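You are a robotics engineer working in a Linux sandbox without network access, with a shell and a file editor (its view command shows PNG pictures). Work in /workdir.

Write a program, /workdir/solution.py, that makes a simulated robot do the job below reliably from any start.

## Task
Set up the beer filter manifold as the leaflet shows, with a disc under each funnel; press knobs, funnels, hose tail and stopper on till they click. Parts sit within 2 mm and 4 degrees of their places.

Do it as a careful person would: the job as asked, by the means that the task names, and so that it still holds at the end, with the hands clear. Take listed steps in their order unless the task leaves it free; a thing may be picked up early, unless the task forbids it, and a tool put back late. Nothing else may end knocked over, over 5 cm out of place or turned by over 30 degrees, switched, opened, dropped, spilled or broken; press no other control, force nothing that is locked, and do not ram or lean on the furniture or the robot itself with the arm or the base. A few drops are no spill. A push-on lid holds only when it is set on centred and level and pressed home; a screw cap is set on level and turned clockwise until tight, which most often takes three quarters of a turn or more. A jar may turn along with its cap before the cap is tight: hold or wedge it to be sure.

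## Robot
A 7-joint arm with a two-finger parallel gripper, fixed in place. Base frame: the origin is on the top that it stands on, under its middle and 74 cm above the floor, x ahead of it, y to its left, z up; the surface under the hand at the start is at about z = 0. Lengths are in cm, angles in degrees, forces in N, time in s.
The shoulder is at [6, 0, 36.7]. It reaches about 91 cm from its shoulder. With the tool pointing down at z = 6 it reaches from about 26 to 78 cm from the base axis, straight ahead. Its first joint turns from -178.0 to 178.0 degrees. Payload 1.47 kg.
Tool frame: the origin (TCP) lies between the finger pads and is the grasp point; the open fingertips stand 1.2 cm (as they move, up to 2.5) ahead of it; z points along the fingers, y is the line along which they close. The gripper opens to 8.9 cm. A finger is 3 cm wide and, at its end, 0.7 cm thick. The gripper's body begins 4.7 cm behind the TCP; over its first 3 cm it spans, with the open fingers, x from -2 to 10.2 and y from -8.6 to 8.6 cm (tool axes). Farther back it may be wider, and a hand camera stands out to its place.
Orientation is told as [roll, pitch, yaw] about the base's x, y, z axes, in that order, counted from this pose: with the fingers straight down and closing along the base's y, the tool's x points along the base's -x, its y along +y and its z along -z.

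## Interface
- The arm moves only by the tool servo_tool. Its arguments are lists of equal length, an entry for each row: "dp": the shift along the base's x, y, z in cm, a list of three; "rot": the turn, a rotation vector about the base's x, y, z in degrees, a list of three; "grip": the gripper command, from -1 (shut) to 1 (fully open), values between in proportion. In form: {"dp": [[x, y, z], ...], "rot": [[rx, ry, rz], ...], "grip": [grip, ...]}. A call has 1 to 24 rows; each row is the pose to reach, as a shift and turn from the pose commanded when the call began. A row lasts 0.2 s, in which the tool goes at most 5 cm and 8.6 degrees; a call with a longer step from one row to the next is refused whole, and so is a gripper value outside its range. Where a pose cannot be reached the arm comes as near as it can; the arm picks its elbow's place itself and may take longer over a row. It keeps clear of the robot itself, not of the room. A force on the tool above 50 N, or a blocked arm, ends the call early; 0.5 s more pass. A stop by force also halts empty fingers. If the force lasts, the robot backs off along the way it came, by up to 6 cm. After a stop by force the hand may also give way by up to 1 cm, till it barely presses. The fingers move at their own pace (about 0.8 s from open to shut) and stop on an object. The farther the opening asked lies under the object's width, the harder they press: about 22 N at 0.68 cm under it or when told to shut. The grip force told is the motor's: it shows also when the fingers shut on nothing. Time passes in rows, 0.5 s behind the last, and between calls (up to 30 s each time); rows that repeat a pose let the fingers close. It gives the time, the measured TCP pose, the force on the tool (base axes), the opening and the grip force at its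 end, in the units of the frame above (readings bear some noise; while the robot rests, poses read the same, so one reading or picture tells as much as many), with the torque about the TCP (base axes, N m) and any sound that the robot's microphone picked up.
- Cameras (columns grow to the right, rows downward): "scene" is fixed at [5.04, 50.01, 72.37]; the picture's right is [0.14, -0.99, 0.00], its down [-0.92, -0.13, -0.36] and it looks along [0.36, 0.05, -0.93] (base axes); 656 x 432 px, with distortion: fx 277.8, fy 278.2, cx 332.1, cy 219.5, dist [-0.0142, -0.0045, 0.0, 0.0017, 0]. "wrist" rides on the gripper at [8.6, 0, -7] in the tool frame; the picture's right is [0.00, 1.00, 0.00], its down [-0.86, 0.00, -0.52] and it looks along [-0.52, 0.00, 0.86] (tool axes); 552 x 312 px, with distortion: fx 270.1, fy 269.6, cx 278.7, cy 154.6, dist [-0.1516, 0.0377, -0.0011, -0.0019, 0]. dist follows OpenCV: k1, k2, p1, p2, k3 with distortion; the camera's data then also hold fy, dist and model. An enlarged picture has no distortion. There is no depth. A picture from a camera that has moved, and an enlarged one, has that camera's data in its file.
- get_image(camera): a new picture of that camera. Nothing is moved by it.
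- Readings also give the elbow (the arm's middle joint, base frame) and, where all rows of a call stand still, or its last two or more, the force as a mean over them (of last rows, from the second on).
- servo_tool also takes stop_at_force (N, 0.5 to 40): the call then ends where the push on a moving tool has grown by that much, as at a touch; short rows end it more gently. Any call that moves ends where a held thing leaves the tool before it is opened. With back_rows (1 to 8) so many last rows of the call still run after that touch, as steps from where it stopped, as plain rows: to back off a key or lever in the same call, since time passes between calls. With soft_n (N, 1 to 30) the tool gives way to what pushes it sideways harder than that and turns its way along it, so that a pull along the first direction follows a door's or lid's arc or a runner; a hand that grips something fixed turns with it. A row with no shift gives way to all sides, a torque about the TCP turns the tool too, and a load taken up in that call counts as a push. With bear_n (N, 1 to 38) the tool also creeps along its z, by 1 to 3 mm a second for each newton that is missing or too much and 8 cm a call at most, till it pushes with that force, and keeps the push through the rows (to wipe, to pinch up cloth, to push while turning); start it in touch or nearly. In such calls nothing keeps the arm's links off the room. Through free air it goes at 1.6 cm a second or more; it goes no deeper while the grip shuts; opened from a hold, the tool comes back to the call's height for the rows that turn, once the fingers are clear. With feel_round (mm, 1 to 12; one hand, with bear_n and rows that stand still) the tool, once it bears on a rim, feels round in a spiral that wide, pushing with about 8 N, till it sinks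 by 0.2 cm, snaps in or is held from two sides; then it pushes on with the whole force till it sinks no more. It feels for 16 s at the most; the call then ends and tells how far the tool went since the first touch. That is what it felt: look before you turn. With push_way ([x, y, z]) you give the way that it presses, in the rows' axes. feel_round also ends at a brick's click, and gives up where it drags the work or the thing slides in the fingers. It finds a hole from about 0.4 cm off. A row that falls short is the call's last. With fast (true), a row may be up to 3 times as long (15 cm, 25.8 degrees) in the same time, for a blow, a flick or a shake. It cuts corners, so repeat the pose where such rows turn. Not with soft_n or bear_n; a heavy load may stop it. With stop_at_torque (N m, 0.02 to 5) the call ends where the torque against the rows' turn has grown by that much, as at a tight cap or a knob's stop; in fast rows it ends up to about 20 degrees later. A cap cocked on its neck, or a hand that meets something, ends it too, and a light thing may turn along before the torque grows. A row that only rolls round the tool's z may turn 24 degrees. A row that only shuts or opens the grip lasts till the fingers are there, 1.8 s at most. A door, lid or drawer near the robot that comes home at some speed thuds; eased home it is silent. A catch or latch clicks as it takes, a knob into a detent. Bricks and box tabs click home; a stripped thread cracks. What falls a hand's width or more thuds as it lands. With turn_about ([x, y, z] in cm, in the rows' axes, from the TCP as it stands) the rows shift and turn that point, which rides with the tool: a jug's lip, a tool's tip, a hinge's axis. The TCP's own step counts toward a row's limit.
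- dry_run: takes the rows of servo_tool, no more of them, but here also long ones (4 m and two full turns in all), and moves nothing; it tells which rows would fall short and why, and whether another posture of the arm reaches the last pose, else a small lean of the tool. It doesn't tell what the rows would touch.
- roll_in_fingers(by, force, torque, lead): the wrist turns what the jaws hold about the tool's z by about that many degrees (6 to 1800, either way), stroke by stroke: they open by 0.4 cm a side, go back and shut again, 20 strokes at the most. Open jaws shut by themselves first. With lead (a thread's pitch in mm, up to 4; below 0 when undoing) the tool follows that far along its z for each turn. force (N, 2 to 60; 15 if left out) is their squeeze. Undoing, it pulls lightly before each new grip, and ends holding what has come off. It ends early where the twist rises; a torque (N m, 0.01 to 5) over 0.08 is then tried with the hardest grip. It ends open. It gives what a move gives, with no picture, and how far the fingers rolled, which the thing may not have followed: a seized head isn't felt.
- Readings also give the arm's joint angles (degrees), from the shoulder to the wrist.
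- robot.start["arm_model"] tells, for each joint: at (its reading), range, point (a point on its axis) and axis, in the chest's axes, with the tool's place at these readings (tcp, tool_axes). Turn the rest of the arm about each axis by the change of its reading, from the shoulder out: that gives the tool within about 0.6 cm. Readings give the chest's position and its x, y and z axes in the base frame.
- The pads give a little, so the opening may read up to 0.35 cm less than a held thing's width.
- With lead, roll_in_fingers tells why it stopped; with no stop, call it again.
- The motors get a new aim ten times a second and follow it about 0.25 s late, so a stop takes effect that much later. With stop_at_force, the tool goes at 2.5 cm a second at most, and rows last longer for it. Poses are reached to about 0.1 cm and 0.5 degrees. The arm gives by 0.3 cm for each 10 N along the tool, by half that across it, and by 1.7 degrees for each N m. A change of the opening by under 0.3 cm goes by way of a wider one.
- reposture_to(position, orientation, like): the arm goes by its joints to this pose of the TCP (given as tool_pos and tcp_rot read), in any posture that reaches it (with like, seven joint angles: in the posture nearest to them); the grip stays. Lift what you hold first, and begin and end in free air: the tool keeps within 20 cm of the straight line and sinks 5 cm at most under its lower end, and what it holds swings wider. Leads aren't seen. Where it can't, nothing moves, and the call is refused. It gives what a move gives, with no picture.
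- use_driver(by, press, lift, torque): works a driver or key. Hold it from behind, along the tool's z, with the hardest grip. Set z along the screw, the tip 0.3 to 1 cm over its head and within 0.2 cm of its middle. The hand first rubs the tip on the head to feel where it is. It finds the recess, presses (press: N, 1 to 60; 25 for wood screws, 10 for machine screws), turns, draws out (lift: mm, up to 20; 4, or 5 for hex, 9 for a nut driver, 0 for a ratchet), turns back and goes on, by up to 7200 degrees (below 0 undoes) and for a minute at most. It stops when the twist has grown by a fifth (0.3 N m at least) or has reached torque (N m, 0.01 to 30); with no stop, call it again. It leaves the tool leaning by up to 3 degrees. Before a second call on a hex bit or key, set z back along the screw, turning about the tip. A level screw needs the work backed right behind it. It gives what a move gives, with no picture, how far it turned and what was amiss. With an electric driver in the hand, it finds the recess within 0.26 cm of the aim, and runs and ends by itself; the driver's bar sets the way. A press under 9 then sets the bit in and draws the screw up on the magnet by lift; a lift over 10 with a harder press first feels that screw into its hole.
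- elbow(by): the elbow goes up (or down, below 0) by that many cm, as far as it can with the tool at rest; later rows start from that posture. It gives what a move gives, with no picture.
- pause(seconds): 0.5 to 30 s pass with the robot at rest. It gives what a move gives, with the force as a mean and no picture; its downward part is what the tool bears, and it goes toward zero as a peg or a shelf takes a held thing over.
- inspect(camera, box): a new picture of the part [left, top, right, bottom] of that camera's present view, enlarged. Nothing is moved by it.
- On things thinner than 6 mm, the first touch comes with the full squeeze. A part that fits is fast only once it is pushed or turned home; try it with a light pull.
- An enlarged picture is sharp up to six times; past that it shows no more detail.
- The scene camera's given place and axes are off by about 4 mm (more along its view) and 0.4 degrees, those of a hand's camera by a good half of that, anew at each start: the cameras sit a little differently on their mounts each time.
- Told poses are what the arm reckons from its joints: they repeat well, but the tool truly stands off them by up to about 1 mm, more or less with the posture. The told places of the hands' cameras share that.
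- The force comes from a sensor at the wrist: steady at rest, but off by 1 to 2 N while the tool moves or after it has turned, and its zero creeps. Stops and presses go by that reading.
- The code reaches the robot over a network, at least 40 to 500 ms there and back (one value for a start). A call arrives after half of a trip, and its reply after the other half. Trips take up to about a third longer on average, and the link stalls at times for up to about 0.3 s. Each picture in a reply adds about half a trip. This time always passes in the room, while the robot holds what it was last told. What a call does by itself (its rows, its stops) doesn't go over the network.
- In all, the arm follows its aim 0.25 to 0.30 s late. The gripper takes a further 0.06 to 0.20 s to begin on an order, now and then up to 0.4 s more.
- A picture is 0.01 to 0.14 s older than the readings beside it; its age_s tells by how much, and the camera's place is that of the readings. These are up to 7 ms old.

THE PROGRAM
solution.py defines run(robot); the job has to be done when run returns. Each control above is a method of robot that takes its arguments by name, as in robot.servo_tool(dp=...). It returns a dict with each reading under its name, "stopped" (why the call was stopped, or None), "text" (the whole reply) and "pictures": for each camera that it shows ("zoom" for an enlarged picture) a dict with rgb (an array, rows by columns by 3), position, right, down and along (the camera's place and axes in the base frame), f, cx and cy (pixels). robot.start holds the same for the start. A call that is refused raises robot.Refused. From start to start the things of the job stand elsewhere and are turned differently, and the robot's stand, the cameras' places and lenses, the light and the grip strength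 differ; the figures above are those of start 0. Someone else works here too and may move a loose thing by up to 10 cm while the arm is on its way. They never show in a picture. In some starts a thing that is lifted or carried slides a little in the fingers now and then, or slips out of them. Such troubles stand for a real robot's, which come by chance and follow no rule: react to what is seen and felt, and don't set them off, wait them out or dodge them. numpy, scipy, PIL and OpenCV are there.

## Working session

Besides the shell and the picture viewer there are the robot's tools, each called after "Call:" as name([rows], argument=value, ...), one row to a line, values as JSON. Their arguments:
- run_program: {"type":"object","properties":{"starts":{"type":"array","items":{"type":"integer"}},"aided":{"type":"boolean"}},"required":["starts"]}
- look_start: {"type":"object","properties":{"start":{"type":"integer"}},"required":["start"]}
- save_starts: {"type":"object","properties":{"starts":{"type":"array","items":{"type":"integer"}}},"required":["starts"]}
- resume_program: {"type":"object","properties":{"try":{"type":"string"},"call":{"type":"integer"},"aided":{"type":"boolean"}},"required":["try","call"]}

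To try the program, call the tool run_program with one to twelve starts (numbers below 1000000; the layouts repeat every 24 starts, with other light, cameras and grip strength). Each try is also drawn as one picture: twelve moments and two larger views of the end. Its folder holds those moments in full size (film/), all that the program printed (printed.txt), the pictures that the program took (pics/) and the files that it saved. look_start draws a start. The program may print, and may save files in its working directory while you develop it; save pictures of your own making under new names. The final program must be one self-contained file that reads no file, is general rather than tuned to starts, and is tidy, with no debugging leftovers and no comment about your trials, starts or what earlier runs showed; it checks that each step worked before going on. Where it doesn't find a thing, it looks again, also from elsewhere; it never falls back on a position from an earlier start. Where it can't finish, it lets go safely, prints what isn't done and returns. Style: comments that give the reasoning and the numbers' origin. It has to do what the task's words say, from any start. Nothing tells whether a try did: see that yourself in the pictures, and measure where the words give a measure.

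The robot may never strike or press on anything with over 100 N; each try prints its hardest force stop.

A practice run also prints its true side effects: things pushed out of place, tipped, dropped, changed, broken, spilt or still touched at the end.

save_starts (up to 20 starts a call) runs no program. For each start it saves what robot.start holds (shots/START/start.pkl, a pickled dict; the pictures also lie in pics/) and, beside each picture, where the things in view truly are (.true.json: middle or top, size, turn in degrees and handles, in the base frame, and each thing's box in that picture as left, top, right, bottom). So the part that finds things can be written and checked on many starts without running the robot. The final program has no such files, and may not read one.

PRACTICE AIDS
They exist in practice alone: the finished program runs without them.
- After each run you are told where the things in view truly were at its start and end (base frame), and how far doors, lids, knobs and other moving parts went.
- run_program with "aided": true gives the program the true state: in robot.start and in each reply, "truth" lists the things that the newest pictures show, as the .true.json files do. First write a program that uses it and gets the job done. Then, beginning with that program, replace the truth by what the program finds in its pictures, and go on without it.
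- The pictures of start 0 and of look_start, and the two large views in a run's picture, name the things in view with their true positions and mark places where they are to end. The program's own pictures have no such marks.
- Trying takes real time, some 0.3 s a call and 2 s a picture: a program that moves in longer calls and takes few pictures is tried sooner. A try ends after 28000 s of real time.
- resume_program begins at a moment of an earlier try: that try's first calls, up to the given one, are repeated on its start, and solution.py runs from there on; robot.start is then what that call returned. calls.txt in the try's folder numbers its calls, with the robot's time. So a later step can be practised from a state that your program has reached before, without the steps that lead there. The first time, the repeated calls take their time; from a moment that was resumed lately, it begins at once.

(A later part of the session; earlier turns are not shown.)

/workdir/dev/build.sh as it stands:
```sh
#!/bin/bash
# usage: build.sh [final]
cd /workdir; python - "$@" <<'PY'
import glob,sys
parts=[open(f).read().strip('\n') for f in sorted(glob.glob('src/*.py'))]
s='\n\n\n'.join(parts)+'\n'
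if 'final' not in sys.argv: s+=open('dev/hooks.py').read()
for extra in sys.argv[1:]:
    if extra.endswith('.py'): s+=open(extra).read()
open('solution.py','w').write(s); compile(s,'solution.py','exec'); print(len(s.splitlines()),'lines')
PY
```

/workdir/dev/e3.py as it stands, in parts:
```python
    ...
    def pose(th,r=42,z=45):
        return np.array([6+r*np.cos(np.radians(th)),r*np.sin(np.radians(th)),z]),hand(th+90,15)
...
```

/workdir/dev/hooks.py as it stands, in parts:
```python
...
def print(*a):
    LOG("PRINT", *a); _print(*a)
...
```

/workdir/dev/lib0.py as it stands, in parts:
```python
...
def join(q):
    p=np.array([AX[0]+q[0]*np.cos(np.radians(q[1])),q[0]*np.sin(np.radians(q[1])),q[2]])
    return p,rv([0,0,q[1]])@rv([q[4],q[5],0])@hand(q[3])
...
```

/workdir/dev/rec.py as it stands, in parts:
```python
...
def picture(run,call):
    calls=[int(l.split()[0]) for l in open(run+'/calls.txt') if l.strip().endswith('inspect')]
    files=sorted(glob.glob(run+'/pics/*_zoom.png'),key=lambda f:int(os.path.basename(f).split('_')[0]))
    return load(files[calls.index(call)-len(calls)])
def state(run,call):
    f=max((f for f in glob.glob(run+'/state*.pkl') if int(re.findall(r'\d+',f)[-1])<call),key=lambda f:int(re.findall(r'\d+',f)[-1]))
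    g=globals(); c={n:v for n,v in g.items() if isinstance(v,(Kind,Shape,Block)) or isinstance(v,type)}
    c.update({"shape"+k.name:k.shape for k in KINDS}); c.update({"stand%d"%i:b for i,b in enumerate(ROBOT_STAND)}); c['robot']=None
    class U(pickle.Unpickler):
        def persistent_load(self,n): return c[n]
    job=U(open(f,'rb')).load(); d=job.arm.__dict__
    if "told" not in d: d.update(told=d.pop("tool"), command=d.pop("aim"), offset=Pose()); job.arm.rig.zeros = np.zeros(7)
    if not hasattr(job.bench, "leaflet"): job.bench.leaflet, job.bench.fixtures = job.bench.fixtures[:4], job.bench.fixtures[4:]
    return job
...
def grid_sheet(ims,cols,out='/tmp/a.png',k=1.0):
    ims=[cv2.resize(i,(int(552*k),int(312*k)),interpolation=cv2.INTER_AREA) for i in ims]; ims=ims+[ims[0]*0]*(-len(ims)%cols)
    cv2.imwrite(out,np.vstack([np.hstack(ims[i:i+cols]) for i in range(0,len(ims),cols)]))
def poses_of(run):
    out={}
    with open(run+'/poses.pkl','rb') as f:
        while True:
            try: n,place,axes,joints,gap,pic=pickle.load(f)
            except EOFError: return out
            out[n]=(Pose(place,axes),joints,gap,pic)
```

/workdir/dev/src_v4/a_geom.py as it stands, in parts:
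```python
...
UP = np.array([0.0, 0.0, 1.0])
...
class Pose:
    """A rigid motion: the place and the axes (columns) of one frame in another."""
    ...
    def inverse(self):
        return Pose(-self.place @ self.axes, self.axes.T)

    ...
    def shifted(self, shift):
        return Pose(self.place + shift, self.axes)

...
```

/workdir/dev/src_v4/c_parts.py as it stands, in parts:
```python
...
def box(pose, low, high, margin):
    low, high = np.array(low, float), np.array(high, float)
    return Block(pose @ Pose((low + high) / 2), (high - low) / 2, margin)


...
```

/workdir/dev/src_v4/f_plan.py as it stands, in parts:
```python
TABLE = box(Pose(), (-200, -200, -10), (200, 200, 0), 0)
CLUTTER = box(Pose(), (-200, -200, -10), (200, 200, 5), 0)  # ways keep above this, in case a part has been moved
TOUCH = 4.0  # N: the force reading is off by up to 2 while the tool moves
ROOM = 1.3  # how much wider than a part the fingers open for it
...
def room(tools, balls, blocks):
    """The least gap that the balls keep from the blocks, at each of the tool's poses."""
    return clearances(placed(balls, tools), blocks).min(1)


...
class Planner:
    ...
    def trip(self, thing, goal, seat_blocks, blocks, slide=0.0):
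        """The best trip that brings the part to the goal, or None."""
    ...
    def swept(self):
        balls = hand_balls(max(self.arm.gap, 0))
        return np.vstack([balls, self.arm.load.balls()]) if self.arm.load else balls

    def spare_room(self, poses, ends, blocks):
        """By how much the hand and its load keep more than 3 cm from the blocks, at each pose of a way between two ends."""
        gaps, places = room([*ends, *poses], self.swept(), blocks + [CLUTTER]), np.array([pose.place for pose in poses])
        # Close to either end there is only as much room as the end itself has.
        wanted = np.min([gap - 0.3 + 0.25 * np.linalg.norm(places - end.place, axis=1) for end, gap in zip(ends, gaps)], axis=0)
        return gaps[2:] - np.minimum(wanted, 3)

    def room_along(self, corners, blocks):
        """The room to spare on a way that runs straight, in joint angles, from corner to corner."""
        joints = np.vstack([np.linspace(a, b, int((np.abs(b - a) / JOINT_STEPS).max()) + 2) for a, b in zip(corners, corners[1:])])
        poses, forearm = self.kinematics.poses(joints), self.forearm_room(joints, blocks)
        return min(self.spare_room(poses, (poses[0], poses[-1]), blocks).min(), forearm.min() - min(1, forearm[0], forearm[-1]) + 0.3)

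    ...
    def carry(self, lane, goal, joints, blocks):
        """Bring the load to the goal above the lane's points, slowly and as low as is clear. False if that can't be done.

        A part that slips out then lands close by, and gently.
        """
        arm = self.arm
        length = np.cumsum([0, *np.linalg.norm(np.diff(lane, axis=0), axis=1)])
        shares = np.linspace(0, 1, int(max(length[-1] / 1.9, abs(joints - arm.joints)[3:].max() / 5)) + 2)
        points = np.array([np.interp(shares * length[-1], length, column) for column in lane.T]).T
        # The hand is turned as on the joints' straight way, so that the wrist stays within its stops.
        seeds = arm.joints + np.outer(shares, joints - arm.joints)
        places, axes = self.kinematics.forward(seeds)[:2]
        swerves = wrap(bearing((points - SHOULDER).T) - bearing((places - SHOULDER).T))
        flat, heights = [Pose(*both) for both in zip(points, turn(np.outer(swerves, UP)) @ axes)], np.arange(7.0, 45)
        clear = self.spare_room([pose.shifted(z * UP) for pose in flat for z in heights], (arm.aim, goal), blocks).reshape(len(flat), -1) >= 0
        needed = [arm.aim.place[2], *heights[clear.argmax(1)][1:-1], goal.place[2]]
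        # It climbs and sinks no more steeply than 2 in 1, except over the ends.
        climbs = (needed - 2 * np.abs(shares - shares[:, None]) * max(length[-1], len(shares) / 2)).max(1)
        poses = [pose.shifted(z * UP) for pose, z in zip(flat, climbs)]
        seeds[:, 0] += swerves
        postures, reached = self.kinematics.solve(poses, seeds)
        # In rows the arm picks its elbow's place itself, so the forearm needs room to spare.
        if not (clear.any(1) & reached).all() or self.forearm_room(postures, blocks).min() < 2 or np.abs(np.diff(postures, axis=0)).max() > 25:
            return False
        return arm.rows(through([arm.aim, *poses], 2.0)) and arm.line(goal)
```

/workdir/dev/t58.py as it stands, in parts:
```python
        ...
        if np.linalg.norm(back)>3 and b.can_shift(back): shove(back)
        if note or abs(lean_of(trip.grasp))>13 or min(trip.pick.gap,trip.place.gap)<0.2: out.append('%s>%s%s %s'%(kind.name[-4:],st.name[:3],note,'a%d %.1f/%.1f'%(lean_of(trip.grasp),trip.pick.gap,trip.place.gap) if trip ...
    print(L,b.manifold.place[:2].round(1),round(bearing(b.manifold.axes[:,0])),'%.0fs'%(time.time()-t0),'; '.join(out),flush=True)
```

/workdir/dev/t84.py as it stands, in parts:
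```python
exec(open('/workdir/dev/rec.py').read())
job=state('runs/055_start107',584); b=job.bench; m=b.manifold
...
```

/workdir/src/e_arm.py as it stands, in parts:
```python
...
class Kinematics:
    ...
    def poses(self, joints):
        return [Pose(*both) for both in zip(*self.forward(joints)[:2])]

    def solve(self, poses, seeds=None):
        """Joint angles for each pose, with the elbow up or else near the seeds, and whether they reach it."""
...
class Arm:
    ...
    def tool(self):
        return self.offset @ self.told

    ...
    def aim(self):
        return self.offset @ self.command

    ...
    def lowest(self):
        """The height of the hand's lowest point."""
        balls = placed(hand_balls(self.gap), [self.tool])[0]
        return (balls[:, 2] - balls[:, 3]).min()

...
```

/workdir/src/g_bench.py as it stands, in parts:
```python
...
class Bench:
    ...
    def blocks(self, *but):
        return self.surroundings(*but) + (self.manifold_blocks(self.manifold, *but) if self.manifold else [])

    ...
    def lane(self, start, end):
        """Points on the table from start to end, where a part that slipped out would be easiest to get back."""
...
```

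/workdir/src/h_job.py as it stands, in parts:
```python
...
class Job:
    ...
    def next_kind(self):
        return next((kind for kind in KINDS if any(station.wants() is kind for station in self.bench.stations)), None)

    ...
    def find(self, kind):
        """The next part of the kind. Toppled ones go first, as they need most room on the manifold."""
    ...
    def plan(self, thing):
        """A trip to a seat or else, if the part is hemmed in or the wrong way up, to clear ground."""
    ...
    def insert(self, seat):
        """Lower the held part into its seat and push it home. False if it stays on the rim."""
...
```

View /workdir/runs/065_start120/film.png

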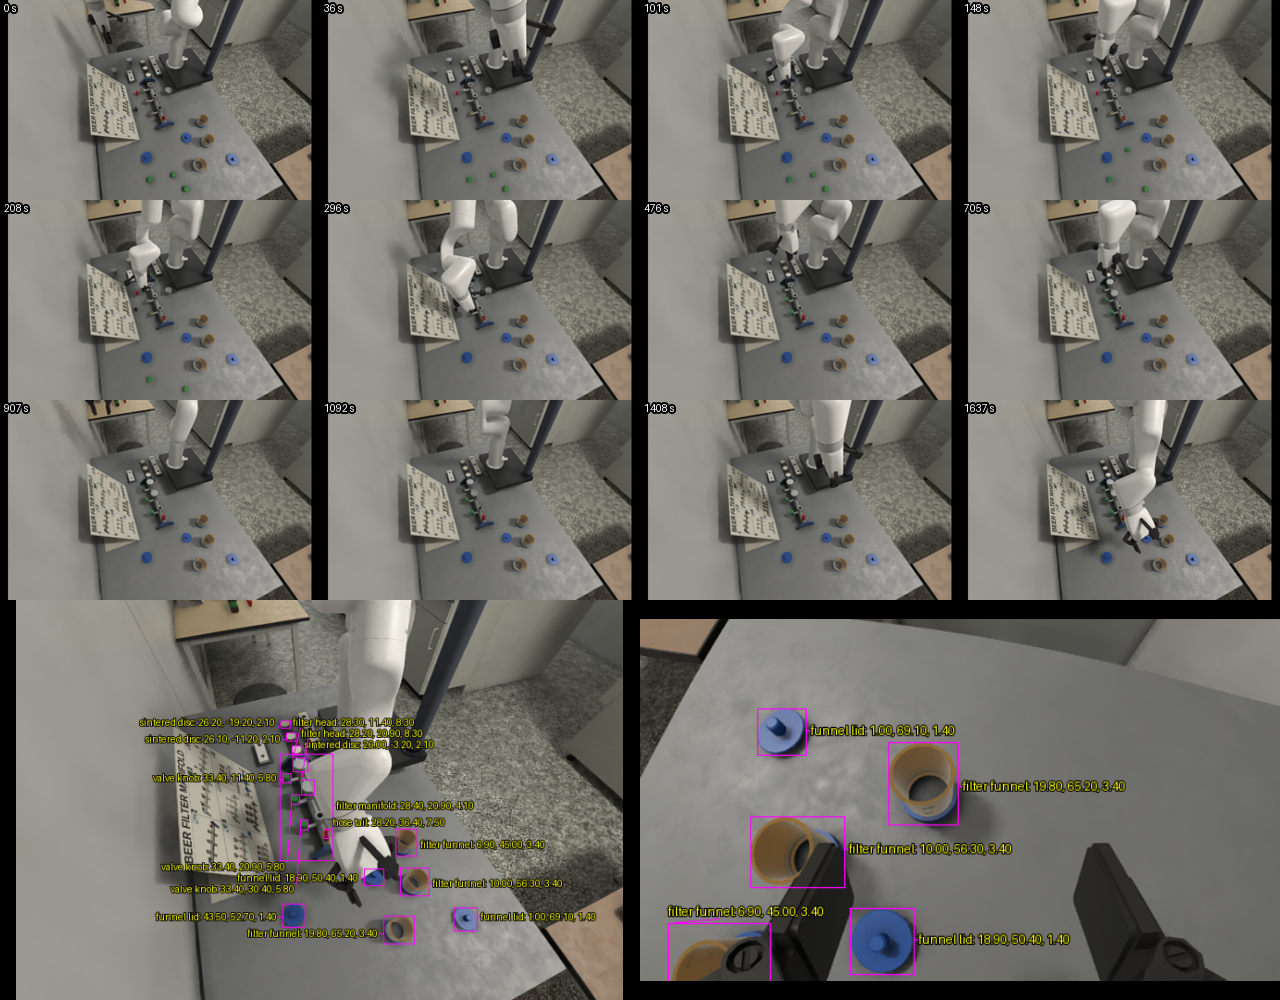

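```bash
cd /workdir && ls runs/065_start120/film; python - <<'E'
import cv2,glob,numpy as np
fs=sorted(glob.glob('/workdir/runs/065_start120/film/*'))
ims=[cv2.imread(f) for f in fs]
print([i.shape for i in ims][:3])
a=[cv2.resize(np.clip(ims[k][60:330,150:470]*1.4,0,255).astype(np.uint8),None,fx=2.4,fy=2.4,interpolation=cv2.INTER_CUBIC) for k in (5,8)]
cv2.imwrite('/tmp/a.png',np.hstack(a))
E
```

```text
00_0s.png
01_36s.png
02_101s.png
03_148s.png
04_208s.png
05_296s.png
06_476s.png
07_705s.png
08_907s.png
09_1092s.png
10_1408s.png
11_1637s.png
[(400, 640, 3), (400, 640, 3), (400, 640, 3)]
```

View /tmp/a.png

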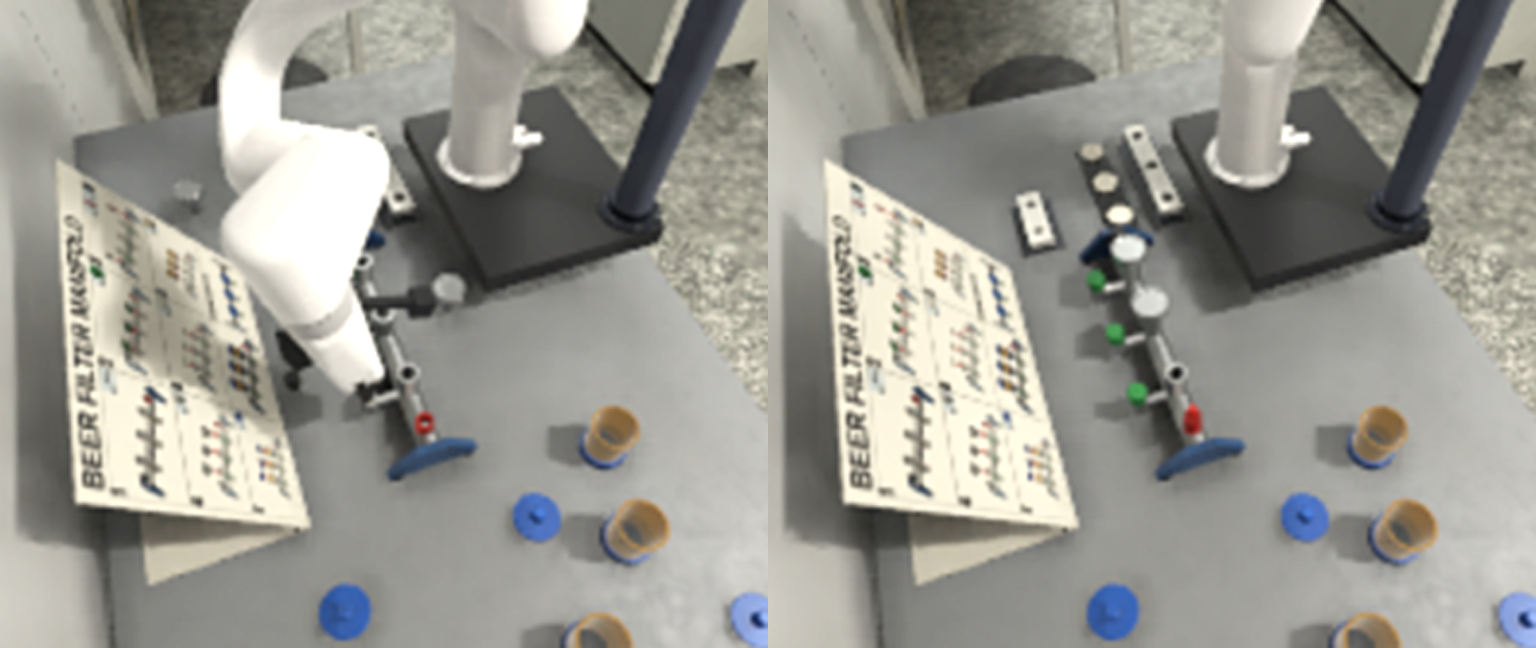

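```bash
cd /workdir && cat > dev/t85.py <<'E'
exec(open('/workdir/dev/rec.py').read())
run=sys.argv[1]; P=poses_of(run); ims=[]
for n in sorted(P):
    if any(a<=n<=b for a,b in eval(sys.argv[2])):
        im=np.ascontiguousarray(np.clip(255*(picture(run,n)['rgb'][...,::-1]/255.)**0.65,0,255).astype(np.uint8)); cv2.putText(im,str(n),(4,300),0,0.8,(0,0,255),2); ims.append(im)
grid_sheet(ims,4,k=0.7)
E
python dev/t85.py runs/065_start120 "[(306,315),(564,611)]"
```

```text
(no output)
```

View /tmp/a.png

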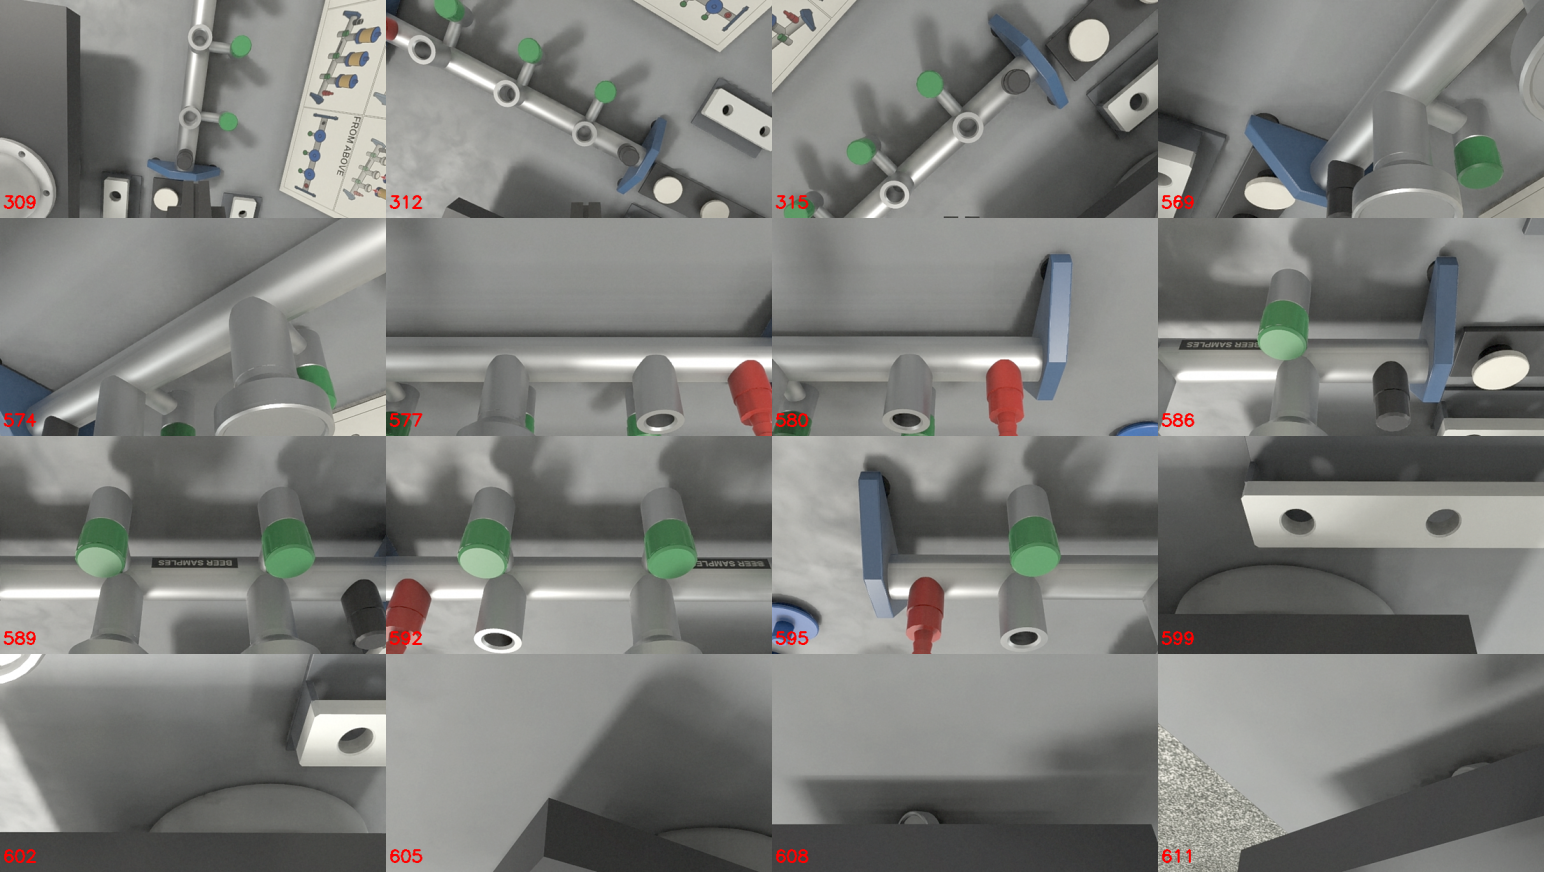

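```bash
cd /workdir && python - <<'E'
import sys; sys.path.insert(0,'dev'); from sub import sub
sub('f_plan.py',
('''CLUTTER = box(Pose(), (-200, -200, -10), (200, 200, 5), 0)  # ways keep above this, in case a part has been moved
''','''# Ways keep 3 cm above the clutter, in case something has been moved. A load clears only the racks and the low parts,
# as the farther it falls if it slips, the farther it rolls.
CLUTTER, LOW_CLUTTER = (TABLE_TOP.shifted(height * UP) for height in (5, 0.6))
'''.replace("CLUTTER, LOW_CLUTTER = (TABLE_TOP.shifted(height * UP) for height in (5, 0.6))","CLUTTER, LOW_CLUTTER = (box(Pose(), (-200, -200, -10), (200, 200, top), 0) for top in (5, 0.7))")),
("room([*ends, *poses], self.swept(), blocks + [CLUTTER])","room([*ends, *poses], self.swept(), blocks)"),
("self.spare_room(poses, (poses[0], poses[-1]), blocks).min(), forearm.min() - min(1, forearm[0], forearm[-1]) + 0.3)",
 "self.spare_room(poses, (poses[0], poses[-1]), blocks + [CLUTTER]).min(),\n                   forearm.min() - min(1, forearm[0], forearm[-1]) + 0.3)"),
('''np.arange(7.0, 45)
        clear = self.spare_room([pose.shifted(z * UP) for pose in flat for z in heights], (arm.aim, goal), blocks).reshape(len(flat), -1) >= 0
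''','''np.arange(5.0, 45)
        raised = [pose.shifted(z * UP) for pose in flat for z in heights]
        clear = self.spare_room(raised, (arm.aim, goal), blocks + [LOW_CLUTTER]).reshape(len(flat), -1) >= 0
'''))
E
cat > dev/t86.py <<'E'
"""carry heights, old against new"""
exec(open('/workdir/dev/rec.py').read())
import warnings; warnings.simplefilter('ignore')
LOW=LOW_CLUTTER
for run in sys.argv[1:]:
    out={0:[],1:[]}
    for f in sorted(glob.glob(run+'/state*.pkl'))[1:]:
        job=state(run,int(f[-7:-4])+1); b,arm=job.bench,job.arm; kind=job.next_kind()
        if job.lost or job.unsure or job.stale or not kind: continue
        job.make_room=lambda *a:False; b.bears_out=lambda t:False
        try: trip=job.plan(job.find(kind))
        except Setback: continue
        b.loose.remove(trip.thing); arm.load=trip.grasp; arm.gap=trip.grasp.width; arm.offset=Pose()
        arm.told=arm.command=trip.pick.tool.shifted(trip.pick.slide+6*UP); arm.joints=arm.kinematics.solve([arm.told],trip.pick.joints)[0][0]
        for new in (0,1):
            LOW_CLUTTER=LOW if new else CLUTTER; got=[]
            arm.rows=lambda p,**k:got.extend(p) or True; arm.line=lambda *a,**k:True
            ok=job.planner.carry(b.lane(arm.aim.place,trip.place.arrival.place),trip.place.arrival,trip.place.joints,b.blocks())
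            z=[kind.lowest(p@trip.grasp.tool.inverse()) for p in got]
            out[new].append('%s:%s'%(kind.name[-4:],'%.1f/%.1f'%(min(z),np.mean(z)) if ok else 'NO'))
    print(run[-8:]); print(' old',' '.join(out[0])); print(' new',' '.join(out[1]),flush=True)
E
(OMP_NUM_THREADS=1 python dev/t86.py runs/065_start124 runs/064_start118 > /tmp/o1.txt 2>&1 &  OMP_NUM_THREADS=1 python dev/t86.py runs/064_start115 runs/065_start123 > /tmp/o2.txt 2>&1; wait); cat /tmp/o1.txt /tmp/o2.txt
```

```text
start124
 old knob:6.3/10.0 knob:6.6/9.1 knob:6.6/8.8 tail:6.0/8.3 pper:6.5/8.7 head:6.3/10.0 head:6.2/8.6 head:6.2/9.3 disc:8.5/13.8 disc:8.5/12.8 disc:8.2/11.4 nnel:6.6/10.6 nnel:6.6/11.5 nnel:6.6/10.1 lid:6.4/13.6 lid:6.4/13.1 lid:6.4/11.7
 new knob:4.3/9.6 knob:4.1/7.5 knob:4.1/6.5 tail:4.0/6.0 pper:4.0/6.0 head:6.0/9.6 head:4.2/6.8 head:4.2/7.4 disc:7.5/13.8 disc:6.5/12.1 disc:6.5/10.2 nnel:4.6/9.8 nnel:4.6/9.3 nnel:4.6/8.3 lid:4.4/12.9 lid:4.4/11.6 lid:4.4/9.9
start118
 old knob:6.1/9.0 knob:6.3/8.9 knob:6.4/8.5 tail:6.5/8.8 pper:6.5/8.7 head:7.2/8.7 head:6.2/8.5 head:6.3/8.4 disc:8.5/11.9 disc:8.2/10.9 disc:8.2/10.9 nnel:6.6/10.2 nnel:6.6/14.3 nnel:6.6/13.9 lid:6.4/14.1 lid:6.4/14.0 lid:6.5/12.2
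 new knob:4.3/7.3 knob:4.3/7.2 knob:3.7/6.3 tail:4.0/7.4 pper:4.0/5.3 head:4.2/6.3 head:4.2/6.0 head:4.3/6.0 disc:5.5/10.1 disc:5.5/9.5 disc:5.5/9.0 nnel:4.6/8.8 nnel:4.6/13.5 nnel:4.6/12.8 lid:6.4/14.1 lid:4.4/12.8 lid:3.7/10.4
start115
 old knob:6.1/9.5 knob:6.6/8.9 knob:6.5/9.2 tail:5.9/8.4 pper:6.5/8.6 head:6.2/8.6 head:6.2/8.6 head:6.3/8.4 disc:8.2/11.0 disc:8.5/11.6 disc:8.5/11.3 nnel:6.6/10.3 nnel:6.6/10.0 nnel:6.6/11.1 lid:6.4/13.9 lid:6.4/12.6 lid:6.4/11.8
 new knob:4.3/8.4 knob:4.1/7.2 knob:4.0/6.7 tail:5.9/8.6 pper:4.0/5.2 head:4.2/5.9 head:3.2/5.7 head:4.3/5.9 disc:7.5/10.6 disc:6.5/10.5 disc:6.5/9.7 nnel:4.6/8.7 nnel:4.6/8.5 nnel:4.6/9.6 lid:4.4/12.8 lid:4.4/11.1 lid:3.4/9.8
start123
 old knob:6.5/8.3 knob:6.5/9.5 knob:6.3/9.4 tail:6.5/8.2 pper:6.5/9.8 head:6.7/8.9 head:6.2/8.5 head:6.2/9.0 disc:8.2/12.6 disc:8.2/11.4 disc:8.2/11.5 nnel:6.6/11.8 nnel:6.6/14.7 nnel:6.6/14.0 lid:6.4/13.1 lid:6.4/13.5 lid:6.4/14.3
 new knob:6.5/9.0 knob:6.5/9.8 knob:4.3/8.8 tail:4.1/6.2 pper:7.5/10.1 head:4.7/8.4 head:4.2/6.1 head:4.2/7.0 disc:8.2/12.6 disc:5.5/10.0 disc:5.5/9.8 nnel:6.8/12.0 nnel:4.6/14.0 nnel:4.6/12.3 lid:4.4/12.5 lid:4.4/12.2 lid:4.4/13.3
```

```bash
cd /workdir && dev/build.sh
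```

```text
2179 lines
```

Call:
run_program(starts=[126,127,128,129,130,131])

```text
start 126: the program ran to its end; ended at 1455 s after 852 calls; force stops 0; side effects: none; picture: runs/066_start126/film.png
truly, at the start (base frame, cm): filter manifold middle [27.8, 7.2, 4.1], turned -87.0 degrees; filter head middle [26.0, -44.8, 2.7], turned -9.0 degrees; sintered disc middle [28.7, -18.0, 2.1], turned -90.0 degrees; funnel lid middle [40.9, 17.5, 1.4], turned 123.0 degrees; filter head middle [7.2, -28.0, 2.7], turned -114.0 degrees; sintered disc middle [28.7, -26.0, 2.1], turned -90.0 degrees; funnel lid middle [56.7, 47.3, 1.4], turned 142.0 degrees; filter head middle [50.2, -31.7, 2.7], turned -90.0 degrees; sintered disc middle [28.7, -34.0, 2.1], turned -90.0 degrees; funnel lid middle [19.6, 45.3, 1.4], turned -120.0 degrees; filter funnel middle [26.0, 33.3, 3.4], turned 0.0 degrees; valve knob middle [14.8, 26.5, 1.0], turned -36.0 degrees; filter funnel middle [5.3, 36.8, 3.4], turned -21.0 degrees; valve knob middle [45.4, 45.5, 1.0], turned -15.0 degrees; filter funnel middle [22.5, 56.8, 3.4], turned 65.0 degrees; valve knob middle [44.6, 37.4, 1.0], turned -152.0 degrees
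truly, at the end (base frame, cm): filter manifold middle [27.8, 7.2, 4.1], turned -87.0 degrees; funnel lid middle [27.5, 16.7, 17.6], turned 156.0 degrees; funnel lid middle [28.5, -2.3, 17.6], turned 55.0 degrees; funnel lid middle [28.0, 7.2, 17.6], turned -177.0 degrees; filter funnel middle [27.5, 16.7, 13.5], turned 32.0 degrees; valve knob middle [22.3, 16.4, 5.8], turned 35.0 degrees; filter funnel middle [28.0, 7.2, 13.5], turned -96.0 degrees; valve knob middle [23.3, -2.6, 5.8], turned 26.0 degrees; filter funnel middle [28.5, -2.3, 13.5], turned -13.0 degrees; valve knob middle [22.8, 6.9, 5.8], turned 120.0 degrees; hose tail middle [28.8, -8.3, 7.5], turned -43.0 degrees; end stopper middle [27.1, 22.7, 6.6], turned -59.0 degrees; manifold leaflet middle [56.4, 6.6, 13.3], turned -90.0 degrees; fitting holder middle [39.4, -23.2, 1.3], turned -84.0 degrees; disc rest middle [28.7, -26.0, 0.9], turned -90.0 degrees; filter head holder middle [18.0, -26.0, 1.8], turned -90.0 degrees
Looking again, as the valve knob is not home.
Looking again, as the valve knob is not where it was.
Looking again, as the valve knob is not home.
Looking again, as it slipped out of the fingers.

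start 127: the program ran to its end; ended at 1390 s after 781 calls; force stops 0; side effects: none; picture: runs/066_start127/film.png
truly, at the start (base frame, cm): filter manifold middle [24.9, 18.6, 4.1], turned -96.0 degrees; filter head middle [30.9, -39.8, 2.7], turned -124.0 degrees; sintered disc middle [31.0, -9.1, 2.1], turned -86.0 degrees; funnel lid middle [37.7, 50.1, 1.4], turned -162.0 degrees; filter head middle [44.6, -30.0, 2.7], turned 31.0 degrees; sintered disc middle [31.5, -17.0, 2.1], turned -86.0 degrees; funnel lid middle [45.3, 11.5, 1.4], turned -126.0 degrees; filter head middle [13.7, -31.6, 2.7], turned 93.0 degrees; sintered disc middle [32.1, -25.0, 2.1], turned -86.0 degrees; funnel lid middle [35.7, 67.2, 1.4], turned 85.0 degrees; filter funnel middle [27.7, 46.5, 3.4], turned -58.0 degrees; valve knob middle [44.6, 20.9, 1.0], turned 1.0 degrees; filter funnel middle [55.2, 42.7, 3.4], turned 136.0 degrees; valve knob middle [13.4, 53.3, 1.0], turned 153.0 degrees; filter funnel middle [55.7, 55.4, 3.4], turned 58.0 degrees; valve knob middle [37.6, 15.2, 1.0], turned 173.0 degrees
truly, at the end (base frame, cm): filter manifold middle [24.9, 18.5, 4.1], turned -96.0 degrees; funnel lid middle [25.0, 18.5, 17.6], turned -171.0 degrees; funnel lid middle [26.0, 28.0, 17.6], turned -92.0 degrees; funnel lid middle [24.1, 9.2, 17.6], turned -96.0 degrees; filter funnel middle [26.0, 27.9, 13.5], turned -68.0 degrees; valve knob middle [19.9, 19.1, 5.8], turned 67.0 degrees; filter funnel middle [25.0, 18.5, 13.5], turned 123.0 degrees; valve knob middle [18.9, 9.6, 5.8], turned 51.0 degrees; filter funnel middle [24.1, 9.1, 13.5], turned -98.0 degrees; valve knob middle [20.8, 28.5, 5.8], turned -167.0 degrees; hose tail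 middle [23.5, 3.1, 7.5], turned 176.0 degrees; end stopper middle [26.6, 33.9, 6.6], turned 105.0 degrees
Looking again, as the valve knob is not home.
Looking again, as the valve knob is not home.

start 128: the program ran to its end; ended at 1181 s after 706 calls; force stops 0; side effects: none; picture: runs/066_start128/film.png
truly, at the start (base frame, cm): filter manifold middle [43.7, 1.5, 4.1], turned 90.0 degrees; filter head middle [15.2, -30.8, 2.7], turned -97.0 degrees; sintered disc middle [34.7, -25.5, 2.1], turned -90.0 degrees; funnel lid middle [19.3, 20.8, 1.4], turned -100.0 degrees; filter head middle [28.3, -5.7, 2.7], turned -26.0 degrees; sintered disc middle [34.7, -33.5, 2.1], turned -90.0 degrees; funnel lid middle [44.6, 36.4, 1.4], turned 168.0 degrees; filter head middle [46.9, -39.2, 2.7], turned -47.0 degrees; sintered disc middle [34.7, -41.5, 2.1], turned -90.0 degrees; funnel lid middle [-1.4, 31.5, 1.4], turned -13.0 degrees; filter funnel middle [31.6, 56.4, 3.4], turned 137.0 degrees; valve knob middle [44.4, 28.6, 1.0], turned 129.0 degrees; filter funnel middle [29.0, 45.3, 3.4], turned 9.0 degrees; valve knob middle [44.1, 51.4, 1.0], turned -65.0 degrees; filter funnel middle [13.3, 51.0, 3.4], turned 11.0 degrees; valve knob middle [30.4, 23.3, 1.0], turned -30.0 degrees
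truly, at the end (base frame, cm): filter manifold middle [43.7, 1.5, 4.1], turned 90.0 degrees; funnel lid middle [43.5, -8.0, 17.6], turned 116.0 degrees; funnel lid middle [43.6, 1.5, 17.6], turned 129.0 degrees; funnel lid middle [43.5, 11.0, 17.6], turned -128.0 degrees; filter funnel middle [43.5, 1.5, 13.5], turned 39.0 degrees; valve knob middle [48.7, 1.5, 5.8], turned 26.0 degrees; filter funnel middle [43.4, -8.0, 13.5], turned -60.0 degrees; valve knob middle [48.7, 11.0, 5.8], turned -93.0 degrees; filter funnel middle [43.5, 11.0, 13.5], turned -58.0 degrees; valve knob middle [48.7, -8.0, 5.8], turned -121.0 degrees; hose tail middle [43.5, 17.0, 7.5], turned 136.0 degrees; end stopper middle [43.5, -14.0, 6.6], turned 73.0 degrees; manifold leaflet middle [61.9, 3.0, 13.3], turned -90.0 degrees
Looking again, as the funnel is not where it was.

start 129: the program ran to its end; ended at 1090 s after 740 calls; force stops 0; side effects: none; picture: runs/066_start129/film.png
truly, at the start (base frame, cm): filter manifold middle [28.7, 16.9, 4.1], turned -87.0 degrees; filter head middle [36.4, -37.0, 2.7], turned 126.0 degrees; sintered disc middle [31.2, -11.6, 2.1], turned -92.0 degrees; funnel lid middle [50.9, 46.0, 1.4], turned 167.0 degrees; filter head middle [8.1, -28.2, 2.7], turned 95.0 degrees; sintered disc middle [30.9, -19.6, 2.1], turned -92.0 degrees; funnel lid middle [44.1, 20.8, 1.4], turned 112.0 degrees; filter head middle [55.8, -18.1, 2.7], turned -82.0 degrees; sintered disc middle [30.6, -27.5, 2.1], turned -92.0 degrees; funnel lid middle [36.9, 62.6, 1.4], turned 131.0 degrees; filter funnel middle [35.1, 44.9, 3.4], turned 139.0 degrees; valve knob middle [48.9, 36.8, 1.0], turned 172.0 degrees; filter funnel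 middle [9.2, 39.3, 3.4], turned -39.0 degrees; valve knob middle [34.9, 54.1, 1.0], turned 157.0 degrees; filter funnel middle [14.9, 60.0, 3.4], turned 19.0 degrees; valve knob middle [39.5, 30.6, 1.0], turned -112.0 degrees
truly, at the end (base frame, cm): filter manifold middle [28.6, 16.9, 4.1], turned -87.0 degrees; funnel lid middle [28.8, 16.9, 17.6], turned 164.0 degrees; funnel lid middle [28.3, 26.5, 17.6], turned 133.0 degrees; funnel lid middle [29.3, 7.4, 17.6], turned -40.0 degrees; filter funnel middle [28.2, 26.4, 13.5], turned 137.0 degrees; filter funnel middle [28.8, 17.0, 13.5], turned -84.0 degrees; valve knob middle [24.2, 7.1, 5.8], turned 77.0 degrees; filter funnel middle [29.3, 7.4, 13.5], turned -45.0 degrees; valve knob middle [23.1, 26.1, 5.8], turned -70.0 degrees; hose tail middle [29.7, 1.4, 7.5], turned -151.0 degrees; end stopper middle [27.9, 32.4, 6.6], turned 17.0 degrees; manifold leaflet middle [61.9, 13.0, 13.3], turned -90.0 degrees
Looking again, as the valve knob is not home.
Looking again, as the lid is not where it was.

start 130: the program ran to its end; ended at 1233 s after 782 calls; force stops 0; side effects: none; picture: runs/066_start130/film.png
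truly, at the start (base frame, cm): filter manifold middle [31.7, 2.4, 4.1], turned -91.0 degrees; filter head middle [44.9, -41.7, 2.7], turned -111.0 degrees; sintered disc middle [26.6, -24.7, 2.1], turned -74.0 degrees; funnel lid middle [24.8, 32.5, 1.4], turned -100.0 degrees; filter head middle [12.6, -26.1, 3.7], turned -64.0 degrees; sintered disc middle [28.9, -32.3, 2.1], turned -74.0 degrees; funnel lid middle [45.4, 18.7, 1.4], turned -127.0 degrees; filter head middle [11.9, -43.5, 2.7], turned -136.0 degrees; sintered disc middle [31.1, -40.0, 2.1], turned -74.0 degrees; funnel lid middle [35.4, 37.7, 1.4], turned -86.0 degrees; filter funnel middle [45.3, 6.5, 3.4], turned 21.0 degrees; valve knob middle [17.8, 30.6, 1.0], turned -109.0 degrees; filter funnel middle [18.9, 23.5, 3.4], turned -48.0 degrees; valve knob middle [23.9, 41.3, 1.0], turned -117.0 degrees; filter funnel middle [11.8, 47.7, 3.4], turned -142.0 degrees; valve knob middle [42.3, 44.5, 1.0], turned 175.0 degrees
truly, at the end (base frame, cm): filter manifold middle [31.6, 2.5, 4.1], turned -91.0 degrees; funnel lid middle [31.8, 2.5, 17.6], turned -151.0 degrees; funnel lid middle [31.9, 12.0, 17.6], turned -150.0 degrees; funnel lid middle [31.7, -7.0, 17.6], turned -139.0 degrees; filter funnel middle [31.9, 12.0, 13.5], turned 24.0 degrees; valve knob middle [26.7, 12.0, 5.8], turned -35.0 degrees; filter funnel middle [31.8, 2.5, 13.5], turned -117.0 degrees; valve knob middle [26.6, 2.5, 5.8], turned 143.0 degrees; filter funnel middle [31.7, -7.0, 13.5], turned 119.0 degrees; valve knob middle [26.5, -7.0, 5.8], turned 98.0 degrees; hose tail middle [31.6, -13.0, 7.5], turned 147.0 degrees; end stopper middle [32.0, 18.0, 6.6], turned -125.0 degrees; manifold leaflet middle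 [61.9, 3.0, 13.3], turned -90.0 degrees; fitting holder middle [44.0, -27.0, 1.3], turned -90.0 degrees; filter head holder middle [12.6, -26.1, 1.8], turned -64.0 degrees
Looking again, as the valve knob is not home.
Looking again, as the valve knob is not home.
Looking again, as the filter head lies otherwise than it seemed.
Looking again, as it slipped out of the fingers.

start 131: the program ran to its end; ended at 1515 s after 804 calls; force stops 0; side effects: none; picture: runs/066_start131/film.png
truly, at the start (base frame, cm): filter manifold middle [28.1, 16.4, 4.1], turned -95.0 degrees; filter head middle [43.4, -36.5, 2.7], turned -1.0 degrees; sintered disc middle [30.8, -13.4, 2.1], turned -84.0 degrees; funnel lid middle [23.5, 50.2, 1.4], turned 5.0 degrees; filter head middle [27.7, -41.6, 2.7], turned -141.0 degrees; sintered disc middle [31.6, -21.4, 2.1], turned -84.0 degrees; funnel lid middle [2.0, 24.4, 1.4], turned 130.0 degrees; filter head middle [14.3, -33.9, 2.7], turned 14.0 degrees; sintered disc middle [32.4, -29.3, 2.1], turned -84.0 degrees; funnel lid middle [14.7, 43.2, 1.4], turned 129.0 degrees; filter funnel middle [33.2, 48.7, 3.4], turned -33.0 degrees; valve knob middle [45.8, 53.6, 1.0], turned -128.0 degrees; filter funnel middle [4.3, 55.7, 3.4], turned -110.0 degrees; valve knob middle [44.7, 34.9, 1.0], turned 156.0 degrees; filter funnel middle [23.9, 60.4, 3.4], turned 66.0 degrees; valve knob middle [0.3, 43.5, 1.0], turned -107.0 degrees
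truly, at the end (base frame, cm): filter manifold middle [27.8, 16.4, 4.1], turned -96.0 degrees; funnel lid middle [27.0, 6.9, 17.6], turned -41.0 degrees; funnel lid middle [28.9, 25.9, 17.6], turned 112.0 degrees; funnel lid middle [27.9, 16.3, 17.6], turned 95.0 degrees; filter funnel middle [28.9, 25.8, 13.5], turned -46.0 degrees; valve knob middle [21.9, 7.4, 5.8], turned -81.0 degrees; filter funnel middle [27.0, 6.9, 13.5], turned -161.0 degrees; valve knob middle [23.8, 26.3, 5.8], turned 150.0 degrees; filter funnel middle [27.9, 16.4, 13.5], turned 77.0 degrees; valve knob middle [22.8, 16.9, 5.8], turned -143.0 degrees; hose tail middle [26.4, 0.9, 7.5], turned -168.0 degrees; end stopper middle [29.6, 31.8, 6.6], turned -131.0 degrees
Looking again, as there is no clear way.
Looking again, as there is no clear way.
Looking again, as the valve knob is not where it was.
Looking again, as the hose tail is not home.
Looking again, as it slipped out of the fingers.
```

```bash
cd /workdir; ls runs | tail -12; python dev/brief.py runs/066_start131 | cut -c1-210 | head -150
```

```text
065_start120
065_start121
065_start122
065_start123
065_start124
065_start125
066_start126
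066_start127
066_start128
066_start129
066_start130
066_start131
===== runs/066_start131
   #2 PRINT Looking again, as there is no clear way. 
   #3 PRINT Looking again, as there is no clear way. 
   #77 found 17; weak:  
#77 PLAN valve knob [44.77, 34.81, 0.0] t0 -> left valve a0 w2.4 tip [0.0, 0.25] gaps 3.89 0.8
   #89 look none 
   #90 PRINT Looking again, as the valve knob is not where it was. 
   #100 look_round [44.67, 34.85, 1.0] gone [] new [('valve knob', [39.9, 27.9, 1.0], 0, np.float64(0.88))] 
#163 PLAN valve knob [45.92, 53.54, 0.0] t0 -> right valve a-13 w2.4 tip [-0.09, 0.56] gaps 4.7 0.81
   #192 FEEL [0.16, 0.02, 0.86] 
#196 PLAN hose tail [40.5, -28.71, 0.0] t0 -> red port a-6 w2.1 tip [0.53, 1.44] gaps 2.93 0.53
   #227 STOPPED stopped in row 3: the arm was blocked (hand on something outside); the commanded pose is now the measured one [26.75, 1.86, 8.79] [0.1, -0.7, 1.0] 2.08 
   #227 FEEL [0.03, -0.42, 1.27] 
   #232 check hose tail False 0.52 dz 0.11 off 0.48 tilt 0.37 views 1 
   #232 PRINT Looking again, as the hose tail is not home. 
   #239 realigned 0.72 d [-0.48, 0.04] -0.95 
   #245 PRESSED ['snap'] 
#253 PLAN stopper [42.12, 5.99, 0.0] t0 -> black port a0 w2.1 tip [0.0, 1.55] gaps 7.25 0.39
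   #282 FEEL [0.08, -0.02, 1.14] 
#321 PLAN filter head [43.3, -36.58, 0.0] t0 -> middle socket a0 w4.8 tip [0.0, 3.48] gaps 7.48 2.49
   #339 STOPPED stopped in row 10: the held thing left the tool; the commanded pose is now the measured one [43.26, -36.5, 9.68] [0.0, 0.1, -0.1] 0.0 
   #339 PRINT Looking again, as it slipped out of the fingers. 
   #350 look_round [43.31, -36.45, 9.61] gone [] new [('filter head', [43.4, -36.5, 2.6], 0, np.float64(0.86))] 
#478 PLAN disc [31.53, -21.45, 1.8] t0 -> middle socket a0 w4.0 tip [0.0, -0.9] gaps 0.3 4.32
   #500 load 0.8 d [-0.0, -0.01, 0.59] turn [0.14, -0.56, -0.0] 
   #505 insert True [-0.03, 0.03, -0.68] F [0.0, 0.22, -0.4] [] 
#747 PLAN lid [23.63, 50.15, 0.0] t0 -> right socket a0 w1.6 tip [0.0, 1.15] gaps 10.62 4.02
   #804 END (1134s)
```

```bash
cd /workdir; wc -l src/*.py; cat dev/build.sh; cat dev/brief.py
```

```text
   174 src/a_geom.py
   173 src/b_view.py
   186 src/c_parts.py
   327 src/d_see.py
   255 src/e_arm.py
   266 src/f_plan.py
   225 src/g_bench.py
   421 src/h_job.py
  2027 total
#!/bin/bash
# usage: build.sh [final]
cd /workdir; python - "$@" <<'PY'
import glob,sys
parts=[open(f).read().strip('\n') for f in sorted(glob.glob('src/*.py'))]
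s='\n\n\n'.join(parts)+'\n'
if 'final' not in sys.argv: s+=open('dev/hooks.py').read()
for extra in sys.argv[1:]:
    if extra.endswith('.py'): s+=open(extra).read()
open('solution.py','w').write(s); compile(s,'solution.py','exec'); print(len(s.splitlines()),'lines')
PY
"""Show only the lines of a log that are out of the ordinary, with the PLAN line they belong to."""
import sys,re,ast
def nums(s): return [float(x) for x in re.findall(r'-?\d+\.?\d*',s)]
for d in sys.argv[1:]:
    print('=====',d); plan=None; shown=True
    for l in open(f'{d}/log.txt'):
        l=l.rstrip(); m=re.match(r'\[\s*(\d+)\s+(\d+)s #(\d+)\] (.*)',l)
        if not m: print(l[:200]); continue
        n,b=m.group(3),m.group(4).strip(); odd=True
        if b.startswith('PLAN'):
            plan=f'#{n} {b}'; shown=False; v=nums(b.split('gaps')[1])
            odd=not re.search(r' t0 -> .*(valve|port|socket) a-?(0|6|13) ',b) or min(v)<0.15
            if odd: print(plan[:200]); shown=True
            continue
        if b.startswith('look ') and 'none' not in b: v=nums(b); odd=v[0]<0.55 or max(map(abs,v[1:4]))>0.3 or (abs(v[5])>0.01 and abs(v[5]-1.8)>0.01 and abs(v[5]-1)>.01)
        elif b.startswith('took'): v=nums(b); odd=max(map(abs,v[:3]))>0.15
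        elif b.startswith('seat'): v=nums(b); odd='False' in b or v[0]<0.48 or max(map(abs,v[1:3]))>0.2
        elif b.startswith('load'): v=nums(b); odd=v[0]<0.55 or max(map(abs,v[1:4]))>0.3 or max(map(abs,v[4:7]))>3
        elif b.startswith('insert'): v=nums(b); odd='False' in b or abs(v[2]+1.25*('disc' in plan))>0.22
        elif b.startswith(('check','below')): v=nums(b); odd='False' in b or v[0]<0.55 or v[2]>0.22 or v[3]>1.6 or abs(v[1])>(0.08 if 'disc' in b else 0.25)
        elif b.startswith('unmoved'): v=nums(b); odd=v[0]<0.4
        elif b.startswith('realigned'): v=nums(b); odd=max(map(abs,v[1:3]))>0.25 or abs(v[3])>0.7
        elif b.startswith('carry'): v=nums(b); odd='False' in b or v[-1]>70
        elif b.startswith('free'): v=nums(b); odd=v[0]>0.35
        elif b.startswith(('survey','manifold','settled')) or 'it sank and bears' in b: odd=False
        elif b.startswith('found'): odd=True; b=' '.join(x for x in re.findall(r'\w+\[[^]]*\]:\S+',b) if float(x.split(':')[1][:4])<0.62 or 't' in x.split(':')[1]); b='found %d; weak: '%len(re.findall(r'\]:',l))+b
        if 'Not done' in b or 'SQUARED' in b: odd=False
        if odd:
            if not shown and plan: print(plan[:200]); shown=True
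            print(f'   #{n}',b[:230], f'({m.group(1)}s)' if b=='END' else '')
```

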